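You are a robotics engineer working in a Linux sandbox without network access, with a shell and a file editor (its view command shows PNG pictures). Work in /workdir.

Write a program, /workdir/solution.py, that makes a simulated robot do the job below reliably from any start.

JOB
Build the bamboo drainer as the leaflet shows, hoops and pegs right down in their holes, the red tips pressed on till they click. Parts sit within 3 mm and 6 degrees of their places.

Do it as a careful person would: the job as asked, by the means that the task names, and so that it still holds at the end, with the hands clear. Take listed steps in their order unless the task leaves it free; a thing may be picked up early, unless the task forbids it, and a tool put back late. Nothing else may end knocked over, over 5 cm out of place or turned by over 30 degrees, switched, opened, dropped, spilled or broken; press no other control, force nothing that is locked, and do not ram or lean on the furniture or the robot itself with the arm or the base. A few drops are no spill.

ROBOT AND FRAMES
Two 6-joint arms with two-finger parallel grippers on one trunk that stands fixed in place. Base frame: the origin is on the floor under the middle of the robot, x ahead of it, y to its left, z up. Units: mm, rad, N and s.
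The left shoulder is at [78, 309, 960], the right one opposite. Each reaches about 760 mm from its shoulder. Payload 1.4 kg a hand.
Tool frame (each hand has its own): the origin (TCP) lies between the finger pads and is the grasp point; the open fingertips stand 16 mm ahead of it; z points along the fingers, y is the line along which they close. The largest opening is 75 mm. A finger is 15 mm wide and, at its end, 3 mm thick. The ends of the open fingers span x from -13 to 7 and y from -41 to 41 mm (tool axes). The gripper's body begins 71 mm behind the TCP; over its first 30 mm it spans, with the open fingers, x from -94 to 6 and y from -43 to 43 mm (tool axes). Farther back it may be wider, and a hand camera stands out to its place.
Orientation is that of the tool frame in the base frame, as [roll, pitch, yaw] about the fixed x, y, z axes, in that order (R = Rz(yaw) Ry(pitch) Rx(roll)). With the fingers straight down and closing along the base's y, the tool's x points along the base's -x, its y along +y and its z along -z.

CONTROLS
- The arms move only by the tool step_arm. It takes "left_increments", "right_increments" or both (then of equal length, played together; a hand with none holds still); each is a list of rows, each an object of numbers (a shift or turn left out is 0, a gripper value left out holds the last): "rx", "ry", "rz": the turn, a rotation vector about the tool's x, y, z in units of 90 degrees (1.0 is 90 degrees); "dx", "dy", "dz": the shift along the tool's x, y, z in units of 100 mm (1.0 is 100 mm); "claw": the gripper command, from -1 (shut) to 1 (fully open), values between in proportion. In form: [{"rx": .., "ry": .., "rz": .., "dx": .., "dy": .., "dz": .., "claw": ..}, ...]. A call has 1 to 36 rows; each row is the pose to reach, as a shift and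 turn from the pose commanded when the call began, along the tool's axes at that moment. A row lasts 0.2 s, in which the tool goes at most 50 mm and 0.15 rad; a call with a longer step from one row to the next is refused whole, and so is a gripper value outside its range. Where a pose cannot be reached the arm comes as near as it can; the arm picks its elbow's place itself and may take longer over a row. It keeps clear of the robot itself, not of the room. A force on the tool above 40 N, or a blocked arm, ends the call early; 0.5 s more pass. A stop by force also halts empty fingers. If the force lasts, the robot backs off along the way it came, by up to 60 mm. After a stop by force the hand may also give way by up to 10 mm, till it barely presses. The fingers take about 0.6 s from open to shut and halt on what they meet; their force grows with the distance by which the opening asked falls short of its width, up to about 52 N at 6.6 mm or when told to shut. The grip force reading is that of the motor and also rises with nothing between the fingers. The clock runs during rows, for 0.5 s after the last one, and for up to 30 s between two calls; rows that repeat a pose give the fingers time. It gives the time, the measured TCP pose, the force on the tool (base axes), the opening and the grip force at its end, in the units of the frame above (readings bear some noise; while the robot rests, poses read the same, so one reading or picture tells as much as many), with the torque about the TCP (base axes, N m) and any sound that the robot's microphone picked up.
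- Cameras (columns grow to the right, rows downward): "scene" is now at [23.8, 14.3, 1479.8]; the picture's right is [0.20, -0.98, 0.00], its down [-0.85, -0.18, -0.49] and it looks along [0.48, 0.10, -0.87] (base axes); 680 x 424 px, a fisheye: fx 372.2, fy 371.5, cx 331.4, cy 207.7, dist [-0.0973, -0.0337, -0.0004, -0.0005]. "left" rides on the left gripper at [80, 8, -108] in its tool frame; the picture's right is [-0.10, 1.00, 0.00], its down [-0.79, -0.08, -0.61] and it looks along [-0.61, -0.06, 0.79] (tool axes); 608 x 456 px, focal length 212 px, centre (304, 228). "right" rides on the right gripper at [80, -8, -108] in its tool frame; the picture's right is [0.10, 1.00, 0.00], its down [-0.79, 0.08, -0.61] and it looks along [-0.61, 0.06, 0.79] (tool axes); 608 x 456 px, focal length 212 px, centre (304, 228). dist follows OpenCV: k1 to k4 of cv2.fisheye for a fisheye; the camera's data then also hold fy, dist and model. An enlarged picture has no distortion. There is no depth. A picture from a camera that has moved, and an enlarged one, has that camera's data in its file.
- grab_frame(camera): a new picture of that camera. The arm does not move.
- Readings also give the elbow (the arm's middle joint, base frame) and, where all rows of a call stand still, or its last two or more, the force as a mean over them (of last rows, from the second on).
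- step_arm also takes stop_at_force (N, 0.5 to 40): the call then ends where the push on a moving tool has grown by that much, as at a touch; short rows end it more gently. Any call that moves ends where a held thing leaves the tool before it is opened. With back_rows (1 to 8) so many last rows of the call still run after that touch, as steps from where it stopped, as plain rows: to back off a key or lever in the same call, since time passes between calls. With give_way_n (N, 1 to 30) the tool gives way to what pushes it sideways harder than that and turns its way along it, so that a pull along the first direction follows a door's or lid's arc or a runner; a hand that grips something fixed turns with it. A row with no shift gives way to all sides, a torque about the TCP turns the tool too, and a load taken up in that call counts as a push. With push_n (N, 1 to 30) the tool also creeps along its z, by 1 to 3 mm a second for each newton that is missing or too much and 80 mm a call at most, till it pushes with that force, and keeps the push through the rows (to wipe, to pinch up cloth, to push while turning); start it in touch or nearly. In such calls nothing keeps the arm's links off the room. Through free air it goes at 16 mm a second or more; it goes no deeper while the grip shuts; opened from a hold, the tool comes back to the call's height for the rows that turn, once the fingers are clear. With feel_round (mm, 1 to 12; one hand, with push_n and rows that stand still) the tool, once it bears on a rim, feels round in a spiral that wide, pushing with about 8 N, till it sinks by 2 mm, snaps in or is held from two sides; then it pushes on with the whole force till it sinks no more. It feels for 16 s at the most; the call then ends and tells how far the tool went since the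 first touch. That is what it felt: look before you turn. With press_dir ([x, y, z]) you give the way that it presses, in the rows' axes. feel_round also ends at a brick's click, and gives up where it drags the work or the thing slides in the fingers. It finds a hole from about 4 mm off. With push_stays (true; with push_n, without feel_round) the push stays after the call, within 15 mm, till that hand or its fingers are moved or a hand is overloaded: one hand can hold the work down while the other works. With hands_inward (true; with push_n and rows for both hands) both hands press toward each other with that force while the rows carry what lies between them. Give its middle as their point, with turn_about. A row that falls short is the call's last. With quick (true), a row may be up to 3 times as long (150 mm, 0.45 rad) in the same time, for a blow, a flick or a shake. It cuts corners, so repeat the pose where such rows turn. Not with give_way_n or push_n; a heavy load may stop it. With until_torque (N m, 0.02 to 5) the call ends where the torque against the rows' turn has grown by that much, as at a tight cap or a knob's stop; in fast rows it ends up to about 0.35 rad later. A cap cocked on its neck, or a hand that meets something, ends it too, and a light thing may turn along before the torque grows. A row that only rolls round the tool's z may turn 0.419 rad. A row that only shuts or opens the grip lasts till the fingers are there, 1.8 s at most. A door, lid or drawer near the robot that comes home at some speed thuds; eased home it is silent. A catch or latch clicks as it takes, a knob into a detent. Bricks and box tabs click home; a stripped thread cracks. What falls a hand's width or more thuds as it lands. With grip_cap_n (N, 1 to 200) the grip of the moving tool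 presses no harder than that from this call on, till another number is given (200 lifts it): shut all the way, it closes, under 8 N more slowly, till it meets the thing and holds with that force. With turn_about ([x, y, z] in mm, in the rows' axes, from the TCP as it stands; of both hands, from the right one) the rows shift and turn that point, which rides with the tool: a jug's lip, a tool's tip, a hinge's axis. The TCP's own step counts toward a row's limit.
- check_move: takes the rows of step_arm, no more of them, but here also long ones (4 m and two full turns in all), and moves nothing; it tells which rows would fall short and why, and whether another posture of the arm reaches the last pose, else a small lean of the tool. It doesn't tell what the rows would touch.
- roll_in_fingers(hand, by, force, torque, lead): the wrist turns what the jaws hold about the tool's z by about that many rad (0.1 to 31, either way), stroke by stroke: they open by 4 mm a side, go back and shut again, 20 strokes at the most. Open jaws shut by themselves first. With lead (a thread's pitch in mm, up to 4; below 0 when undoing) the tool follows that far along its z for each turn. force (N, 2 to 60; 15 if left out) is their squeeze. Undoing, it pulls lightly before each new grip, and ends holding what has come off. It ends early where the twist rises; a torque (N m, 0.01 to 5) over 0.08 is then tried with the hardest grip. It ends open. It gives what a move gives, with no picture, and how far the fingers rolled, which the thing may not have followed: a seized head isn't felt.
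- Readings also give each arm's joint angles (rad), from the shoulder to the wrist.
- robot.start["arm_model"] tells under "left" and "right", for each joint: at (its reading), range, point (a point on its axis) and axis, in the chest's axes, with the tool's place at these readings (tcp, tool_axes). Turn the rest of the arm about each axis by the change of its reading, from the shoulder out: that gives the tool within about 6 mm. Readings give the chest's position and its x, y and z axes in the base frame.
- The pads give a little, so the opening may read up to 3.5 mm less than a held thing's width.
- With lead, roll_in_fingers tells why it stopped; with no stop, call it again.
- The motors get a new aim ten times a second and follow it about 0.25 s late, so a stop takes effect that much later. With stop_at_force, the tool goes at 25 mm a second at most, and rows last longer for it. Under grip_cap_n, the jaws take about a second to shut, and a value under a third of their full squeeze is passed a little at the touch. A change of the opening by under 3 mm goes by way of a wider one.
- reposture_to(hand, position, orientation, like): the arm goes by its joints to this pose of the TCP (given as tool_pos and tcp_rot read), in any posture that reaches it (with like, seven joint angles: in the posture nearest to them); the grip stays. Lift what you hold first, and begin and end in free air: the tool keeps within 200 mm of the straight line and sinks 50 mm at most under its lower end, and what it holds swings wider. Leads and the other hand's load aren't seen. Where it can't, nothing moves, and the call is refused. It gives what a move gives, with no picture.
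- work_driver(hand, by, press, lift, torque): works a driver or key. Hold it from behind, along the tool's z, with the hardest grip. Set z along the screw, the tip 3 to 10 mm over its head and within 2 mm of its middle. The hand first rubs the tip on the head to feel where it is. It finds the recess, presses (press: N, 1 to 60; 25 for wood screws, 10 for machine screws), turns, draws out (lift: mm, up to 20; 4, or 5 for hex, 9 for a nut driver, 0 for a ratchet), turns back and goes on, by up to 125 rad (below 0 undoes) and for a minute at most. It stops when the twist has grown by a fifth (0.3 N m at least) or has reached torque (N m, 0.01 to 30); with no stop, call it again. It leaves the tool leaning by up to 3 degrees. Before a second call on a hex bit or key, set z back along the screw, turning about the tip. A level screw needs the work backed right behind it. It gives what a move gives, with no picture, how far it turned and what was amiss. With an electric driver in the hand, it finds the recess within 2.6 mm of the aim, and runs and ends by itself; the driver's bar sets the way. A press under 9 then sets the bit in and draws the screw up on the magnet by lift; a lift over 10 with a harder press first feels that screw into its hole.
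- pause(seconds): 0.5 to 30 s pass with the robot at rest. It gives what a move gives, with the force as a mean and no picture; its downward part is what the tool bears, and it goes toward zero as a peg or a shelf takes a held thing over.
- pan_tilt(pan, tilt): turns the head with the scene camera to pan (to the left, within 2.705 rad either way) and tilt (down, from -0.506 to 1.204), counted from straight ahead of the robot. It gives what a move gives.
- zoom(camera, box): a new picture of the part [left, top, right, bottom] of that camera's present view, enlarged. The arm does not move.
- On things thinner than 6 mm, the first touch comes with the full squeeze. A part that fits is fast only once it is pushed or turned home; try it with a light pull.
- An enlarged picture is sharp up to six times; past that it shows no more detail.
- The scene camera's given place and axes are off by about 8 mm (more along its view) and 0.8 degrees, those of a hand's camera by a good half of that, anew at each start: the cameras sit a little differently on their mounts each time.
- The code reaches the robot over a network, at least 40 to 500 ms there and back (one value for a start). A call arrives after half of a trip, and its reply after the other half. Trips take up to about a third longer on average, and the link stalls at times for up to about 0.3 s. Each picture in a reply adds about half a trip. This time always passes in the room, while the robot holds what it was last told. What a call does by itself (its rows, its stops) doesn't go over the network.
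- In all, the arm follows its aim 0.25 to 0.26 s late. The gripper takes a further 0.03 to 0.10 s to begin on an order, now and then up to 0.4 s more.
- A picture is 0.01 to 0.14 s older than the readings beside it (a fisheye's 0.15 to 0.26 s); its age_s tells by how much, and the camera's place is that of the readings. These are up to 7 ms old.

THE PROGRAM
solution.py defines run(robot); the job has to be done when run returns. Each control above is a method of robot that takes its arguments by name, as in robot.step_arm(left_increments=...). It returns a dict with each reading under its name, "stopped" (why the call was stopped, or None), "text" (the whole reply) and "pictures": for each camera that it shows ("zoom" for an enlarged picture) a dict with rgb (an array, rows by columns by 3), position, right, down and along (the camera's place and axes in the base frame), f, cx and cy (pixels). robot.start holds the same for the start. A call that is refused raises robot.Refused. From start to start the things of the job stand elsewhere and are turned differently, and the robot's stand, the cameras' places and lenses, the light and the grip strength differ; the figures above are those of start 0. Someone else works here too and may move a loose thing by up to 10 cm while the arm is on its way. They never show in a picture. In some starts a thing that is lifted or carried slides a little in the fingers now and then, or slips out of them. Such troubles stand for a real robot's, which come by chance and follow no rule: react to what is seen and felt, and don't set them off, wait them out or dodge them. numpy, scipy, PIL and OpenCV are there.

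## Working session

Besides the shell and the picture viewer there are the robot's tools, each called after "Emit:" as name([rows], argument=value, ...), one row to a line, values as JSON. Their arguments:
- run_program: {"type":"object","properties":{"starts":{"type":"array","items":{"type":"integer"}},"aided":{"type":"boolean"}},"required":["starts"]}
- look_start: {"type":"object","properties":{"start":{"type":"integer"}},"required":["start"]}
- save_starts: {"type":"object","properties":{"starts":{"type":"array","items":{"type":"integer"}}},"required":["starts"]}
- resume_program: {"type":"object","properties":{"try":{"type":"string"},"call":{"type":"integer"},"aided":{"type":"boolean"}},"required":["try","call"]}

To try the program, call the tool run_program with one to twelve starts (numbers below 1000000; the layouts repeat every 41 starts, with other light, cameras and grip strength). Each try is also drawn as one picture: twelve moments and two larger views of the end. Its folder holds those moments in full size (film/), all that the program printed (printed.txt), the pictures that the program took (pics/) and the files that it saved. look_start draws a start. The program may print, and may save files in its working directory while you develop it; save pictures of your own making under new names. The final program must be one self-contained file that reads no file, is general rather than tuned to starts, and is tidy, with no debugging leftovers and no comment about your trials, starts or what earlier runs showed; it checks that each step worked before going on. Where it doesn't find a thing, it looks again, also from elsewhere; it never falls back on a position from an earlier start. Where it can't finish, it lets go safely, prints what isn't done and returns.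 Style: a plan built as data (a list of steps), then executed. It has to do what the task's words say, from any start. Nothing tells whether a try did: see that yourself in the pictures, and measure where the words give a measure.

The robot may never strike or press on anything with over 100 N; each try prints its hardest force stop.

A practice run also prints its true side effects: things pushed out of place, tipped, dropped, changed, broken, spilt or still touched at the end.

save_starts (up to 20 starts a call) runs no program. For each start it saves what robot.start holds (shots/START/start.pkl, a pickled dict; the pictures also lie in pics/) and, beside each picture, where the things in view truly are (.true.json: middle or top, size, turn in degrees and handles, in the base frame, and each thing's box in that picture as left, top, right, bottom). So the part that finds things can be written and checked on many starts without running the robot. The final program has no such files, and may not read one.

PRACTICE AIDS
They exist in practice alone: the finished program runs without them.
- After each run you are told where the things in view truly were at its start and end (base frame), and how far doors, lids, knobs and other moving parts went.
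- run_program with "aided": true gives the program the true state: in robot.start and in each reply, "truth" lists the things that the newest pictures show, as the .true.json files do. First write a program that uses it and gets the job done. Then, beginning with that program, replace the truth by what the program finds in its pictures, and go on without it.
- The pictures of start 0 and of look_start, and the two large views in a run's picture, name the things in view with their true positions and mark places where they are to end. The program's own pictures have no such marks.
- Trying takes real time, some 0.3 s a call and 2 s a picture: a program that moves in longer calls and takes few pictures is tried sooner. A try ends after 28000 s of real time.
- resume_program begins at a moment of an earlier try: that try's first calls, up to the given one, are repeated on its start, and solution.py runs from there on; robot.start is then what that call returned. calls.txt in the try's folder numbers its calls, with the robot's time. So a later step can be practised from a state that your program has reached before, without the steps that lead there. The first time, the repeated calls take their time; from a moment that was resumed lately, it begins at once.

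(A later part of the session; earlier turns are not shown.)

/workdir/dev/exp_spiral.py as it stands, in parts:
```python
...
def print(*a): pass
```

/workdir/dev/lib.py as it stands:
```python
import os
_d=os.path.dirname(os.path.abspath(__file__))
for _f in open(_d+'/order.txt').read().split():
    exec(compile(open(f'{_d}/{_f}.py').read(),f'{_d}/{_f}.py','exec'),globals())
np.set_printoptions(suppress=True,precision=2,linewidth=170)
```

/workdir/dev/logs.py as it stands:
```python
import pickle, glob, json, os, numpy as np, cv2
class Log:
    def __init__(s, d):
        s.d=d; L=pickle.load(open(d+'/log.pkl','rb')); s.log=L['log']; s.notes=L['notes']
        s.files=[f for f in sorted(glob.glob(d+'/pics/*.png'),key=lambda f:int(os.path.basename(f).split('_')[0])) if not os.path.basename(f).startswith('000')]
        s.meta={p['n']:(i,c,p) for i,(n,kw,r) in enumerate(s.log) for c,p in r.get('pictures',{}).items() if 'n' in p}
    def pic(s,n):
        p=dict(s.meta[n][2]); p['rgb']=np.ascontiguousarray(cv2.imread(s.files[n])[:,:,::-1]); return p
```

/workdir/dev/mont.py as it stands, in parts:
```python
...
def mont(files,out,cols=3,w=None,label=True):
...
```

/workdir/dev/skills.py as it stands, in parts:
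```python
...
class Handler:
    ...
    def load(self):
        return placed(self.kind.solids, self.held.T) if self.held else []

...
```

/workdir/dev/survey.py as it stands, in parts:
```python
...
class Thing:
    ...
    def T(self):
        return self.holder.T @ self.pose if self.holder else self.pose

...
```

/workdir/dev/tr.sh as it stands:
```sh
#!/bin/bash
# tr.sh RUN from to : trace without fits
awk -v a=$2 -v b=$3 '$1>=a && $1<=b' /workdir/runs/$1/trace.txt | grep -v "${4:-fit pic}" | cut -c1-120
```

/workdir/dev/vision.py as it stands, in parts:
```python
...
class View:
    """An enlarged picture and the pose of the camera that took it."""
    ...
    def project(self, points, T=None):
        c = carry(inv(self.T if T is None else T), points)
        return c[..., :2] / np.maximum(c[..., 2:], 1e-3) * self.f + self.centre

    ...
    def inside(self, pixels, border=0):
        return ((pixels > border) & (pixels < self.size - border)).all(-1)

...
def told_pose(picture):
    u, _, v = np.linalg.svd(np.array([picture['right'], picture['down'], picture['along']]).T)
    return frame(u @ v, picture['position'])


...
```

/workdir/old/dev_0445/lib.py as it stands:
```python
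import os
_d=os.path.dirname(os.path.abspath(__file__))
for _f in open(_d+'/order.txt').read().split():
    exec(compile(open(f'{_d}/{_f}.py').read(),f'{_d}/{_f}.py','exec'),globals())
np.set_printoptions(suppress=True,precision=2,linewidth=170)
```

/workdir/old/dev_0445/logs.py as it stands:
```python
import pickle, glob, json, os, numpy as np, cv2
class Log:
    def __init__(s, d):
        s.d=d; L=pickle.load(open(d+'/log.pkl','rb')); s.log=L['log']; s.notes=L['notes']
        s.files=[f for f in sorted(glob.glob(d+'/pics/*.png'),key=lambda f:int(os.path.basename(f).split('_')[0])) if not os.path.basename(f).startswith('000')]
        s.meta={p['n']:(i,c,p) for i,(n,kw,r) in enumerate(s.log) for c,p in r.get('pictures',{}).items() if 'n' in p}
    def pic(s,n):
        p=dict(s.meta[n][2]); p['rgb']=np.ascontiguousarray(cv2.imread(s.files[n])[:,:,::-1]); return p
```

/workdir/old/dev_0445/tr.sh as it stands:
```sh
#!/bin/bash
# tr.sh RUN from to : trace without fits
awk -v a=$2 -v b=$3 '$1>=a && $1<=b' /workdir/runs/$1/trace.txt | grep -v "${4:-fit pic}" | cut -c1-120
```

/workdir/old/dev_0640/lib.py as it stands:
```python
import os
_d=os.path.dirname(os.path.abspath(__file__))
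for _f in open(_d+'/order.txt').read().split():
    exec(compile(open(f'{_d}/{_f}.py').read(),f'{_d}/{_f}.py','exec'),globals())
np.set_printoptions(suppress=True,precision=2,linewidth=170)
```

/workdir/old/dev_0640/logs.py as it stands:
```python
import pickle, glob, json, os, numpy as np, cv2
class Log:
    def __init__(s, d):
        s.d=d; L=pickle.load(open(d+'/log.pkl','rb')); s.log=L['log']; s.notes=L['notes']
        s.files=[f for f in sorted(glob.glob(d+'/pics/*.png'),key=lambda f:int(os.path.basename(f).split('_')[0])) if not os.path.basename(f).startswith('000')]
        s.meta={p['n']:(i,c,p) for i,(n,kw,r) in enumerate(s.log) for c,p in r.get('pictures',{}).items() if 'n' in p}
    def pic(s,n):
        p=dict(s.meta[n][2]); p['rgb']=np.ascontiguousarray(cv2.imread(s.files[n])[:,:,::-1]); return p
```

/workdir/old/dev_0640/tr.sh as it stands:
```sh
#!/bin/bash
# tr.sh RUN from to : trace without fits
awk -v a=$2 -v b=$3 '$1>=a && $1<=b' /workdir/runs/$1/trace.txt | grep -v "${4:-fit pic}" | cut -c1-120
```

```bash
cd /workdir; python3 - <<'E'
import sys,glob,pickle,re,collections,numpy as np
# true grip offsets: follow the truth of the held part relative to the tool
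for d in sorted(glob.glob('runs/02[0-8]*/log.pkl')):
    L=pickle.load(open(d,'rb'))['log']
    from scipy.spatial.transform import Rotation as R
    for side in ('left','right'):
        prev=None
        for i,(n,kw,r) in enumerate(L):
            if side+'_tool_pos' not in r or 'truth' not in r: continue
            op=r[side+'_opening']; g=r[side+'_grasp_force']
            if g<8 or op<2: prev=None; continue
            p=np.array(r[side+'_tool_pos']); M=R.from_euler('xyz',r[side+'_tcp_rot']).as_matrix()
            key={0:'hoop',1:'peg'}
            c=[t for t in r['truth'] if 'packing' not in t['name'] and 'base' not in t['name']]
            if prev is None:
                if not c: continue
                t=min(c,key=lambda t:np.linalg.norm(np.array(t['centre'][:2])-p[:2])+0.3*abs(t['centre'][2]-p[2]))
                if np.linalg.norm(np.array(t['centre'][:2])-p[:2])>25: continue
                prev=(t['name'],M.T@(np.array(t['centre'])-p),i,p[2]); continue
            c=[t for t in c if t['name']==prev[0]]
            if not c: continue
            rel=min((M.T@(np.array(t['centre'])-p) for t in c),key=lambda v:np.linalg.norm(v-prev[1]))
            dd=np.linalg.norm(rel-prev[1])
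            if 9<dd<30: print(d[5:-8],i,prev[0],'moved',(M@(rel-prev[1])).round(),'calls since grip',i-prev[2],'rise',round(p[2]-prev[3]))
            if dd<30: prev=(prev[0],rel,prev[2],prev[3])
E
```

```text
021_start0 88 tall plate hoop moved [  2.  13. -17.] calls since grip 4 rise 175
021_start0 137 tall plate hoop moved [  3.  11. -12.] calls since grip 4 rise 169
021_start0 184 low plate hoop moved [  2.  10. -10.] calls since grip 4 rise 178
021_start0 237 low plate hoop moved [  1.  13. -12.] calls since grip 4 rise 178
021_start0 444 long cup peg moved [  6. -10.   1.] calls since grip 4 rise 160
021_start0 499 long cup peg moved [  7. -11.   2.] calls since grip 4 rise 168
021_start0 554 short cup peg moved [  1. -10.  -3.] calls since grip 4 rise 172
021_start0 614 short cup peg moved [  4. -13.  -2.] calls since grip 4 rise 171
021_start0 682 peg tip moved [  6. -13.  -1.] calls since grip 4 rise 162
021_start0 846 peg tip moved [15. 14.  1.] calls since grip 168 rise 358
021_start0 849 peg tip moved [ 14. -16.  -1.] calls since grip 171 rise 160
021_start0 1008 peg tip moved [14. 13.  1.] calls since grip 330 rise 358
021_start2 144 tall plate hoop moved [-8.  2. -5.] calls since grip 43 rise 8
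021_start2 451 long cup peg moved [ 6. -9. -3.] calls since grip 4 rise 168
021_start2 569 short cup peg moved [  4. -10.  -5.] calls since grip 4 rise 175
021_start2 838 peg tip moved [ 8. -5.  2.] calls since grip 143 rise 167
021_start2 966 peg tip moved [ 3.  8. -4.] calls since grip 271 rise 363
021_start2 969 peg tip moved [ 8. -5.  2.] calls since grip 274 rise 169
021_start5 749 peg tip moved [-9. -1. -1.] calls since grip 160 rise 396
021_start5 1037 peg tip moved [-9. -0. -1.] calls since grip 448 rise 393
022_start3 178 low plate hoop moved [ 3. 14. -2.] calls since grip 4 rise 166
022_start3 293 cutlery cup moved [ 4. 15. -5.] calls since grip 4 rise 150
022_start3 358 cup divider moved [ 6. 12. -3.] calls since grip 4 rise 156
022_start4 340 cutlery cup moved [ 9. 11.  4.] calls since grip 4 rise 146
022_start4 424 long cup peg moved [  3. -10.  -5.] calls since grip 4 rise 171
022_start4 503 short cup peg moved [ 3. -8. -6.] calls since grip 4 rise 177
022_start4 578 short cup peg moved [  4. -10.  -7.] calls since grip 4 rise 178
022_start4 631 peg tip moved [  6. -12.  -7.] calls since grip 4 rise 162
022_start4 676 peg tip moved [ 6. -8. -3.] calls since grip 4 rise 170
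022_start4 716 peg tip moved [  7. -10.  -7.] calls since grip 4 rise 179
022_start4 797 peg tip moved [  7. -12.  -7.] calls since grip 4 rise 172
022_start4 809 peg tip moved [12. 15.  5.] calls since grip 16 rise 355
022_start4 815 peg tip moved [ 18. -10.  -5.] calls since grip 22 rise 172
022_start4 827 peg tip moved [10. 15.  4.] calls since grip 34 rise 362
022_start6 284 cutlery cup moved [  0. -17.  -0.] calls since grip 4 rise 152
022_start6 331 cup divider moved [  3. -15.  -1.] calls since grip 4 rise 150
022_start7 157 low plate hoop moved [ -3. -10.  -2.] calls since grip 4 rise 166
022_start7 244 cutlery cup moved [ -4. -10.  -4.] calls since grip 4 rise 155
022_start7 288 cup divider moved [-3. -9. -5.] calls since grip 4 rise 156
022_start7 332 long cup peg moved [ 4. -9. -5.] calls since grip 4 rise 173
022_start7 425 short cup peg moved [ 4. -8. -3.] calls since grip 4 rise 176
022_start7 478 short cup peg moved [ 5. -8. -3.] calls since grip 4 rise 175
022_start7 549 peg tip moved [  1. -11.  -4.] calls since grip 4 rise 168
022_start7 640 peg tip moved [ 6. -8. -5.] calls since grip 4 rise 175
023_start10 94 tall plate hoop moved [ 2. 11. -0.] calls since grip 4 rise 166
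023_start10 179 low plate hoop moved [ 3. 11. -2.] calls since grip 4 rise 164
023_start10 222 low plate hoop moved [ 2. 14.  1.] calls since grip 4 rise 162
023_start10 289 cutlery cup moved [ -0.   1. -21.] calls since grip 1 rise 28
023_start10 296 cutlery cup moved [14. 13.  0.] calls since grip 8 rise 147
023_start10 299 cutlery cup moved [ 12. -15.  -1.] calls since grip 11 rise 302
023_start10 329 cutlery cup moved [ 7. 13. -2.] calls since grip 4 rise 152
023_start10 392 cup divider moved [ 7. 14. -2.] calls since grip 4 rise 148
023_start11 233 low plate hoop moved [  2.  -1. -10.] calls since grip 1 rise 33
023_start12 90 tall plate hoop moved [ 3.  7. -9.] calls since grip 4 rise 176
023_start12 160 tall plate hoop moved [ 4.  5. -7.] calls since grip 4 rise 173
023_start12 214 low plate hoop moved [ 2.  8. -6.] calls since grip 4 rise 175
023_start15 208 tall plate hoop moved [ 3.  6. -8.] calls since grip 4 rise 171
023_start15 263 low plate hoop moved [ 3.  6. -7.] calls since grip 4 rise 173
023_start16 89 tall plate hoop moved [ -2. -10.   0.] calls since grip 4 rise 162
023_start16 128 tall plate hoop moved [  2. -16.   1.] calls since grip 4 rise 162
023_start16 166 low plate hoop moved [ -1. -17.  -1.] calls since grip 4 rise 166
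023_start16 209 low plate hoop moved [ -1. -21.  -4.] calls since grip 4 rise 170
023_start16 254 cutlery cup moved [-10. -16.  -4.] calls since grip 4 rise 155
023_start16 291 cup divider moved [ -8. -19.  -3.] calls since grip 4 rise 151
023_start18 589 long cup peg moved [  4. -10.  -5.] calls since grip 4 rise 165
023_start18 635 long cup peg moved [ 11. -14.   0.] calls since grip 4 rise 163
023_start18 685 short cup peg moved [-6.  4. -8.] calls since grip 4 rise 179
023_start18 738 short cup peg moved [-9. -2. -5.] calls since grip 4 rise 172
023_start18 786 peg tip moved [  1. -23.  -4.] calls since grip 4 rise 170
023_start2 425 long cup peg moved [ 5. -8. -2.] calls since grip 4 rise 167
023_start2 464 short cup peg moved [ 4. -7. -5.] calls since grip 4 rise 173
023_start2 529 short cup peg moved [  5. -11.  -6.] calls since grip 4 rise 176
023_start2 613 peg tip moved [-2. -9.  1.] calls since grip 46 rise 151
023_start2 732 peg tip moved [-2. -9.  1.] calls since grip 37 rise 151
023_start2 795 peg tip moved [-2. -9.  2.] calls since grip 39 rise 150
023_start2 856 peg tip moved [-1. -9.  1.] calls since grip 38 rise 152
026_start10 96 tall plate hoop moved [ 3. 13.  2.] calls since grip 4 rise 164
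026_start10 179 low plate hoop moved [ 3. 15. -0.] calls since grip 4 rise 166
026_start10 225 low plate hoop moved [ 3. 14.  2.] calls since grip 4 rise 164
026_start10 277 cutlery cup moved [ 6. 10. -3.] calls since grip 4 rise 140
026_start10 317 cup divider moved [ 7. 15. -2.] calls since grip 4 rise 150
026_start12 110 tall plate hoop moved [ 3.  6. -9.] calls since grip 4 rise 176
027_start13 433 long cup peg moved [ 8. -5. -2.] calls since grip 4 rise 173
027_start13 506 short cup peg moved [5. 9. 1.] calls since grip 35 rise 165
027_start13 803 short cup peg moved [5. 9. 2.] calls since grip 37 rise 165
027_start13 871 short cup peg moved [-0.  9. -1.] calls since grip 18 rise 220
027_start13 884 short cup peg moved [ 5. 10.  2.] calls since grip 31 rise 164
027_start13 957 short cup peg moved [6. 9. 2.] calls since grip 34 rise 167
027_start13 1027 short cup peg moved [ 0. 10. -0.] calls since grip 21 rise 219
027_start13 1063 short cup peg moved [5. 9. 2.] calls since grip 57 rise 166
027_start13 1164 short cup peg moved [6. 9. 1.] calls since grip 35 rise 170
027_start13 1336 short cup peg moved [4. 9. 2.] calls since grip 30 rise 169
027_start13 1527 short cup peg moved [5. 9. 2.] calls since grip 36 rise 169
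027_start15 99 tall plate hoop moved [ 3.  5. -7.] calls since grip 4 rise 173
027_start15 150 tall plate hoop moved [ 2.  6. -8.] calls since grip 4 rise 170
027_start17 240 low plate hoop moved [-4. 11. -0.] calls since grip 5 rise 336
027_start17 245 low plate hoop moved [-3. -9. -3.] calls since grip 10 rise 165
027_start17 748 peg tip moved [-0. -9.  1.] calls since grip 4 rise 179
027_start18 410 long cup peg moved [ 6. -9. -4.] calls since grip 4 rise 172
027_start18 450 long cup peg moved [  9. -13.  -1.] calls since grip 4 rise 173
027_start18 497 short cup peg moved [-6.  3. -8.] calls since grip 4 rise 181
027_start18 545 short cup peg moved [-8.  3. -5.] calls since grip 4 rise 174
027_start18 595 peg tip moved [  1. -24.  -5.] calls since grip 4 rise 179
027_start18 644 peg tip moved [ -3. -22.  -3.] calls since grip 4 rise 179
027_start18 723 peg tip moved [5. 9. 5.] calls since grip 4 rise 176
027_start18 724 peg tip moved [ 1. -8. -5.] calls since grip 5 rise 177
027_start18 769 peg tip moved [  1. -14.  -2.] calls since grip 4 rise 178
027_start2 439 long cup peg moved [ 6. -8. -2.] calls since grip 4 rise 171
027_start2 641 peg tip moved [  2. -11.  -6.] calls since grip 4 rise 167
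027_start2 715 peg tip moved [-0. -7. -6.] calls since grip 4 rise 180
027_start6 181 low plate hoop moved [ -0. -10.  -0.] calls since grip 4 rise 170
027_start6 269 cutlery cup moved [ -1. -17.   0.] calls since grip 4 rise 147
027_start6 309 cup divider moved [  3. -15.  -1.] calls since grip 4 rise 148
028_start13 470 long cup peg moved [ 8. -4. -2.] calls since grip 4 rise 171
028_start13 595 short cup peg moved [ 8. -7. -5.] calls since grip 4 rise 175
028_start13 653 peg tip moved [ 6. -9. -3.] calls since grip 4 rise 163
028_start13 696 peg tip moved [ 10. -10.  -4.] calls since grip 4 rise 164
028_start13 771 peg tip moved [ 8. -5. -2.] calls since grip 4 rise 176
028_start41 100 tall plate hoop moved [  2.  13. -17.] calls since grip 4 rise 185
028_start41 145 tall plate hoop moved [  4.  10. -11.] calls since grip 4 rise 182
028_start41 305 low plate hoop moved [  2.  11. -10.] calls since grip 4 rise 181
028_start41 371 low plate hoop moved [  1.  12. -11.] calls since grip 4 rise 181
028_start41 450 cup divider moved [-6.  1.  7.] calls since grip 4 rise 141
028_start41 502 long cup peg moved [  6. -10.   1.] calls since grip 4 rise 164
028_start41 564 long cup peg moved [  6. -11.   2.] calls since grip 4 rise 170
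028_start41 608 short cup peg moved [  2. -11.  -2.] calls since grip 4 rise 175
028_start41 654 short cup peg moved [  4. -11.  -3.] calls since grip 4 rise 164
028_start41 725 peg tip moved [  4. -12.  -1.] calls since grip 4 rise 164
028_start41 776 peg tip moved [ 2. -9. -2.] calls since grip 4 rise 164
028_start41 822 peg tip moved [  3. -18.  -3.] calls since grip 4 rise 183
028_start41 861 peg tip moved [  3. -12.   0.] calls since grip 4 rise 177
028_start44 205 low plate hoop moved [ 3. 12. -2.] calls since grip 4 rise 168
028_start44 318 cutlery cup moved [ 5. 14. -6.] calls since grip 4 rise 155
028_start44 357 cup divider moved [ 6. 13. -2.] calls since grip 4 rise 154
028_start45 310 cutlery cup moved [ 6. 11.  1.] calls since grip 4 rise 145
028_start45 350 cup divider moved [ 5. 12.  1.] calls since grip 4 rise 141
028_start45 396 long cup peg moved [  5. -10.  -4.] calls since grip 4 rise 173
028_start45 481 short cup peg moved [ 4. -8. -6.] calls since grip 4 rise 180
028_start45 527 short cup peg moved [  4. -10.  -7.] calls since grip 4 rise 178
028_start45 574 peg tip moved [ -0. -11. -10.] calls since grip 4 rise 166
028_start45 618 peg tip moved [  3. -12.  -5.] calls since grip 4 rise 183
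028_start45 659 peg tip moved [ 7. -8. -6.] calls since grip 4 rise 182
028_start45 724 peg tip moved [ 0. -9. -5.] calls since grip 4 rise 179
028_start48 219 low plate hoop moved [ -3. -11.  -1.] calls since grip 4 rise 167
028_start48 325 cutlery cup moved [-5. -9. -5.] calls since grip 4 rise 154
028_start48 363 cup divider moved [-2. -8. -6.] calls since grip 4 rise 154
028_start48 405 long cup peg moved [ 5. -9. -5.] calls since grip 4 rise 172
028_start48 464 long cup peg moved [ 2. -9. -3.] calls since grip 4 rise 174
028_start48 522 short cup peg moved [ 3. -8. -5.] calls since grip 4 rise 178
028_start48 614 peg tip moved [  0. -14.  -5.] calls since grip 4 rise 181
028_start49 113 tall plate hoop moved [ 8. 10. -9.] calls since grip 4 rise 174
028_start49 157 tall plate hoop moved [ 7. 13. -7.] calls since grip 4 rise 171
028_start49 197 low plate hoop moved [ 6. 12. -6.] calls since grip 4 rise 170
028_start49 251 low plate hoop moved [ 6. 13. -5.] calls since grip 4 rise 171
028_start50 619 peg tip moved [-3. -9. -3.] calls since grip 4 rise 179
028_start57 98 tall plate hoop moved [ -1. -11.   1.] calls since grip 4 rise 164
028_start57 157 tall plate hoop moved [  2. -14.  -1.] calls since grip 4 rise 163
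028_start57 195 low plate hoop moved [ -2. -16.  -1.] calls since grip 4 rise 165
028_start57 240 low plate hoop moved [ -1. -19.  -3.] calls since grip 4 rise 166
028_start57 281 cutlery cup moved [ -9. -17.  -8.] calls since grip 4 rise 152
028_start57 324 cup divider moved [ -7. -19.  -4.] calls since grip 4 rise 153
028_start58 439 cup divider moved [-6. 11.  2.] calls since grip 8 rise 293
028_start58 443 cup divider moved [-12.  -6.  -3.] calls since grip 12 rise 152
028_start58 684 peg tip moved [-0. -9. -0.] calls since grip 4 rise 177
028_start59 426 long cup peg moved [ 4. -9. -5.] calls since grip 4 rise 172
028_start59 468 long cup peg moved [ 10. -12.   0.] calls since grip 4 rise 171
028_start59 529 short cup peg moved [-7.  3. -8.] calls since grip 4 rise 177
028_start59 578 short cup peg moved [-10.   4.  -3.] calls since grip 4 rise 175
028_start59 627 peg tip moved [ -2. -22.  -5.] calls since grip 4 rise 181
028_start59 666 peg tip moved [ -1. -22.  -3.] calls since grip 4 rise 178
028_start59 705 peg tip moved [6. 9. 4.] calls since grip 4 rise 175
028_start59 706 peg tip moved [ 2. -9. -5.] calls since grip 5 rise 176
028_start59 743 peg tip moved [  1. -15.  -2.] calls since grip 4 rise 178
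```

View /tmp/a.png

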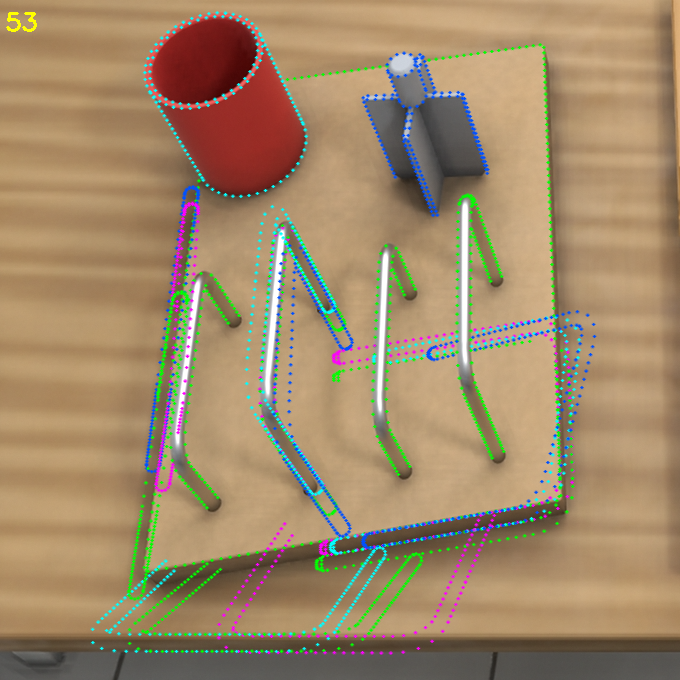

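```bash
cd /workdir; for s in 51 47 42; do echo == $s; grep "DROP\|SEARCH\|TUMBLED\|Trouble\|FIT .*None\|PUT BACK" runs/029_start$s/trace.txt | cut -c1-130 | head -32; done
```

```text
== 51
  1 DROPS [('tall hoop', 'low'), ('red tip', 'top'), ('low hoop', 'top')]
 94  retreat DROP tall hoop low [451 390 788]
 96  retreat Trouble: the held thing has left the tool
225  retreat DROP low hoop top [458 347 924]
227  retreat Trouble: the held thing has left the tool
636  retreat DROP red tip top [398 -313 928]
638  retreat Trouble: the held thing has left the tool
644  SEARCH red tip 130.0 Bench [399 -313 784][0.0 0.0 1.0]
650  retreat Trouble: the hand does not see the red tip where it was
662  SEARCH red tip 130.0 Arm [416 -266 783][0.0 0.0 1.0]
== 47
  1 DROPS [('red tip', 'top'), ('long peg', 'mid'), ('short peg', 'mid')]
370  retreat DROP long peg mid [540 -135 917]
372  retreat Trouble: the held thing has left the tool
378  SEARCH long peg 130.0 Bench False
382  SEARCH long peg 240.0 Bench False
427  SEARCH long peg 130.0 Bench False
431  SEARCH long peg 240.0 Bench False
441  SEARCH long peg 170.0 Arm [427 188 750][0.6 0.8 -0.0]
443  retreat Trouble: neither hand can bring the long peg to its place
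445  retreat Trouble: neither hand can bring the long peg to its place
447  retreat Trouble: neither hand can bring the long peg to its place
449  retreat Trouble: neither hand can bring the long peg to its place
451  retreat Trouble: neither hand can bring the long peg to its place
453  retreat Trouble: neither hand can bring the long peg to its place
455  retreat Trouble: neither hand can bring the long peg to its place
457  retreat Trouble: neither hand can bring the long peg to its place
== 42
  1 DROPS [('divider', 'mid'), ('low hoop', 'low'), ('long peg', 'low')]
194  retreat DROP low hoop low [432 352 769]
196  retreat Trouble: the held thing has left the tool
373  retreat DROP divider mid [578 166 896]
375  retreat Trouble: the held thing has left the tool
381  SEARCH divider 130.0 Bench [680 212 753][-0.3 1.0 -0.0]
381 TAKE divider [680 212 753] lean 38 left TUMBLED [-0.3 1.0 -0.0]
394  retreat Trouble: the fingers closed to 0 mm on the divider
402 TAKE divider [684 209 753] lean 45 left TUMBLED [-0.1 1.0 0.1]
420  retreat Trouble: the fingers closed to 0 mm on the divider
421  retreat Trouble: stopped in row 4 (left hand): the arm was blocked (hand on something outside)
428  SEARCH divider 130.0 Bench [691 207 753][0.0 1.0 0.0]
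428 TAKE divider [691 207 753] lean 42 left TUMBLED [0.0 1.0 0.0]
443  retreat Trouble: the fingers closed to 0 mm on the divider
452  SEARCH divider 130.0 Bench [714 199 753][0.2 1.0 -0.0]
452 TAKE divider [714 199 753] lean 57 left TUMBLED [0.2 1.0 -0.0]
466  retreat Trouble: the fingers closed to 0 mm on the divider
474 TAKE divider [718 198 754] lean 61 left TUMBLED [0.3 1.0 0.0]
490  retreat Trouble: the hand does not see the base where it was
498  retreat Trouble: the hand does not see the base where it was
500  PUT BACK
500 FIT [701.4 145.3 752.9] None [0.3 1.0 0.0]
511 TAKE divider [713 202 753] lean 52 left TUMBLED [0.3 1.0 -0.0]
519  retreat Trouble: the left arm does not reach that far
525 TAKE divider [713 202 754] lean 52 left TUMBLED [0.3 1.0 -0.0]
532  retreat Trouble: the left arm does not reach that far
```

```bash
cd /workdir; python3 - <<'E'
import sys; sys.path.insert(0,'dev')
from logs import Log
for s,a,b,k in ((47,372,382,'long'),(42,375,394,'divider'),(42,474,492,'divider'),(51,638,651,'tip')):
    L=Log(f'runs/029_start{s}')
    print(s,[(i,x[1]['camera'][0],x[2].get('pictures',{}).get('zoom',{}).get('n')) for i,x in enumerate(L.log) if a<=i<=b and x[0]=='zoom'])
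    tr=next(L.log[i][2]['truth'] for i in range(b-2,a,-1) if any(k in t['name'] for t in L.log[i][2].get('truth',[])))
    for t in tr:
        if k in t['name']: print('  ',t['centre'],t['yaw'],t['tilt'],t['foot_top_z'])
E
bash dev/tr.sh 029_start42 381 394 xxx;  bash dev/tr.sh 029_start42 474 498 xxx
```

```text
47 [(375, 's', 126), (376, 's', 127), (377, 's', 128), (378, 's', 129), (379, 's', 130), (380, 's', 131), (381, 's', 132)]
   [570.0, -222.0, 810.0] -100.0 0 [744.0, 877.0]
   [476.0, -104.0, 747.0] -76.0 90 [738.0, 756.0]
42 [(378, 's', 127), (379, 's', 128), (380, 's', 129), (382, 'l', 130), (384, 'l', 131), (386, 'l', 132)]
   [680.0, 210.0, 759.0] 15.0 90 [723.0, 794.0]
42 [(475, 'l', 156), (477, 'l', 157), (479, 'l', 158), (485, 'l', 159), (487, 'l', 160), (489, 'l', 161), (492, 's', 162)]
   [575.0, 82.0, 955.0] -49.0 1 [900.0, 1011.0]
51 [(641, 's', 186), (642, 's', 187), (643, 's', 188), (645, 'r', 189), (647, 'r', 190), (649, 'r', 191), (650, 'r', 192), (651, 'r', 193)]
   [439.0, -202.0, 770.0] 99.0 0 [760.0, 779.0]
   [445.0, -302.0, 770.0] -30.0 0 [760.0, 779.0]
   [401.0, -208.0, 770.0] 63.0 0 [760.0, 779.0]
   [427.0, -262.0, 770.0] 125.0 0 [760.0, 779.0]
381  SEARCH divider 130.0 Bench [680 212 753][-0.3 1.0 -0.0]
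381 TAKE divider [680 212 753] lean 38 left TUMBLED [-0.3 1.0 -0.0]
383    fit pic 130 solids 3 sup 0.79 n 264 moved [-0.0 -3.5 -1.1][1.1 -1.0 -0.1]
385    fit pic 131 solids 3 sup 0.80 n 241 moved [-0.1 0.4 -0.8][-0.1 0.0 -0.0]
387    fit pic 132 solids 3 sup 0.79 n 232 moved [0.1 1.7 -0.2][-0.2 0.1 0.1]
387   settle True [-0.9 -0.8 -0.7][0.0 0.3 0.1]
389   slack [0 2 3] [-3.0 0.5 5.0 -4.2 0.9 0.9]
390   slack [0 2 3] [-4.5 2.0 3.4 -2.9 -0.6 2.0]
391   slack [0 1 4 5] [-3.0 3.9 1.8 -2.4 -3.7 2.7]
392   slack [1 4 5] [-2.1 4.5 1.5 2.2 -2.6 4.2]
393   settle False [8.2 1.6 17.5][-0.6 -3.0 0.4]
394   opening 0.0 grip 45.6
394  retreat Trouble: the fingers closed to 0 mm on the divider
474 TAKE divider [718 198 754] lean 61 left TUMBLED [0.3 1.0 0.0]
476    fit pic 156 solids 3 sup 0.86 n 172 moved [-0.9 -3.4 -1.8][1.0 4.9 -0.9]
478    fit pic 157 solids 3 sup 0.86 n 199 moved [0.4 0.6 -0.9][-0.0 0.1 0.1]
480    fit pic 158 solids 3 sup 0.87 n 214 moved [1.5 -0.1 -0.5][-0.0 0.4 -0.1]
481   settle True [-0.9 1.0 1.4][0.1 -1.2 0.6]
482   settle True [-0.5 0.6 0.4][0.2 -1.0 -0.4]
483   opening 12.6 grip 59.9
486    fit pic 159 solids 3 sup 0.89 n 210 moved [0.2 0.2 0.1][0.6 1.6 -0.1]
486 FIT [123.5 2.2 4.0] base [0.0 0.0 1.0]
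488    fit pic 160 solids 3 sup 0.91 n 104 moved [0.1 -0.3 0.0][0.1 0.1 -0.1]
488    fit pic 160 solids 68 sup 0.87 n 16 moved [-1.6 1.0 -0.6][-0.0 0.1 0.1]
488   look  ERR [0.6 -3.3 0.2] tilt true 1 mine 1
490    fit pic 161 solids 3 sup 0.89 n 165 moved [0.1 -0.2 -0.0][0.1 0.1 -0.2]
490    fit pic 161 solids 68 sup 0.00 n 0 moved [0.0 0.0 0.0][0.0 0.0 0.0]
490  retreat Trouble: the hand does not see the base where it was
494 FIT [123.5 2.2 4.0] base [0.0 0.0 1.0]
496    fit pic 164 solids 3 sup 0.90 n 135 moved [0.1 -0.1 0.0][0.0 0.0 -0.1]
496    fit pic 164 solids 68 sup 0.84 n 36 moved [-0.8 -1.4 -1.5][-0.0 0.1 -0.3]
496   look  ERR [0.4 -1.4 -0.1] tilt true 1 mine 0
498    fit pic 165 solids 3 sup 0.90 n 165 moved [0.0 -0.1 -0.0][0.0 0.0 -0.1]
498    fit pic 165 solids 68 sup 0.00 n 0 moved [0.0 0.0 0.0][0.0 0.0 0.0]
498  retreat Trouble: the hand does not see the base where it was
```

```bash
cd /workdir; cat dev/fake.py | head -30; cat > dev/diff1.py <<'E'
import sys; sys.path.insert(0,'dev')
from lib import *; from logs import Log; from mont import mont
def view(L,n):
    p=L.pic(n); return View(p,told_pose(p))
def changed(view, olds):
    out=np.full(view.rgb.shape[:2],np.inf,np.float32)
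    grid=np.stack(np.meshgrid(*[np.arange(s)+.5 for s in view.size]),-1)
    rays=np.dstack([(grid-view.centre)/view.f,np.ones(grid.shape[:2])])@view.T[:3,:3].T
    for old in olds:
        px=old.project(old.T[:3,3]+100*rays)
        then=cv2.remap(old.tones,(px-.5).astype(np.float32),None,cv2.INTER_LINEAR)
        now=cv2.GaussianBlur(view.tones,(0,0),0.7*np.sqrt(max((view.f/old.f)**2-1,0.01)))
        ok=old.inside(px,3)
        d=np.linalg.norm(now-then,axis=2)/(now[...,0]+then[...,0]+24)*2
        out[ok]=np.minimum(out,d)[ok]
    return out
ims=[]
for s,n in ((47,129),(46,51),(55,55),(42,129)):
    L=Log(f'runs/029_start{s}')
    olds=[view(L,k) for k in range(1,20) if L.meta[k][1]=='zoom' and L.log[L.meta[k][0]][1]['camera']=='scene']
    olds=[o for o in olds if o.f<900]
    v=view(L,n); print(s,[round(o.f) for o in olds],round(v.f))
    d=changed(v,olds); ims+=[v.rgb,np.dstack([np.clip(d*700,0,255).astype(np.uint8)]*3)]
mont(ims,'/tmp/a.png',4,420,False)
E
python3 dev/diff1.py
```

```text
import sys; sys.path.insert(0,'dev')
import lib
from lib import *; from logs import Log; from feas import truth
import time
class Fake:
    def __init__(s,n):
        L=Log(f'runs/014_start{n}'); s.start=L.log[0][2]; s.lens=L.pic(0); s.n=0
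        s.src=[L.pic(i) for i in sorted(L.meta) if i>0 and L.log[L.meta[i][0]][1].get('camera')=='scene']; s.src.sort(key=lambda p:p['f'])
    def pan_tilt(s,**k): pass
    pause=pan_tilt
    def grab_frame(s,camera): return {'pictures':{'scene':s.lens}}
    def zoom(s,camera,box):
        s.n+=1; l=s.lens; K=np.array([[l['f'],0,l['cx']],[0,l['fy'],l['cy']],[0,0,1]]); b=np.array(box,float)
        u=cv2.fisheye.undistortPoints(np.array([[b[:2],b[2:],b[[0,3]],b[[2,1]]]]),K,np.array(l['dist']))[0]; lo,hi=u.min(0),u.max(0)
        f=680/(hi-lo).max(); cx,cy=340-(lo+hi)/2*f; R=told_pose(l)[:3,:3]; x,y,z=R.T; Ko=np.array([[f,0,cx-.5],[0,f,cy-.5],[0,0,1]]); out=np.zeros((680,680,3),np.uint8)
        for p in s.src:
            Ks=np.array([[p['f'],0,p['cx']-.5],[0,p['f'],p['cy']-.5],[0,0,1]]); H=Ks@told_pose(p)[:3,:3].T@R@np.linalg.inv(Ko)
            out=cv2.warpPerspective(p['rgb'],H,(680,680),dst=out,flags=cv2.WARP_INVERSE_MAP|cv2.INTER_LINEAR,borderMode=cv2.BORDER_TRANSPARENT)
        return {'pictures':{'zoom':dict(rgb=out,f=f,cx=cx,cy=cy,position=l['position'],right=x,down=y,along=z)}}
_al=lib.align
def al(*a,**k):
    f=_al(*a,**k); print('%.2f'%f.support,end=' '); return f
lib.align=al
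for n in map(int,sys.argv[1:]):
    r=Fake(n); b=Bench(r); t=time.time(); b.review(); print('|',r.n,'%.0fs'%(time.time()-t),end=' ');t=time.time(); b.review(); print('|',r.n,'%.0fs'%(time.time()-t))
    tb,P=truth(n); C=b.base.T@inv(tb)
    print('  ',n,' '.join('%s:%s'%(p.kind.name.split()[-1],'LOST' if (p.holder or p).pose is None else '%.1f'%min([np.linalg.norm((C@q[1])[:3,3]-p.T[:3,3]) for q in P if q[0] is p.kind])) for p in b.parts))
47 [804, 642, 632, 710] 642
46 [804, 651, 650, 720] 870
55 [801, 634, 626, 704] 1654
42 [801, 631, 661, 717] 1369
```

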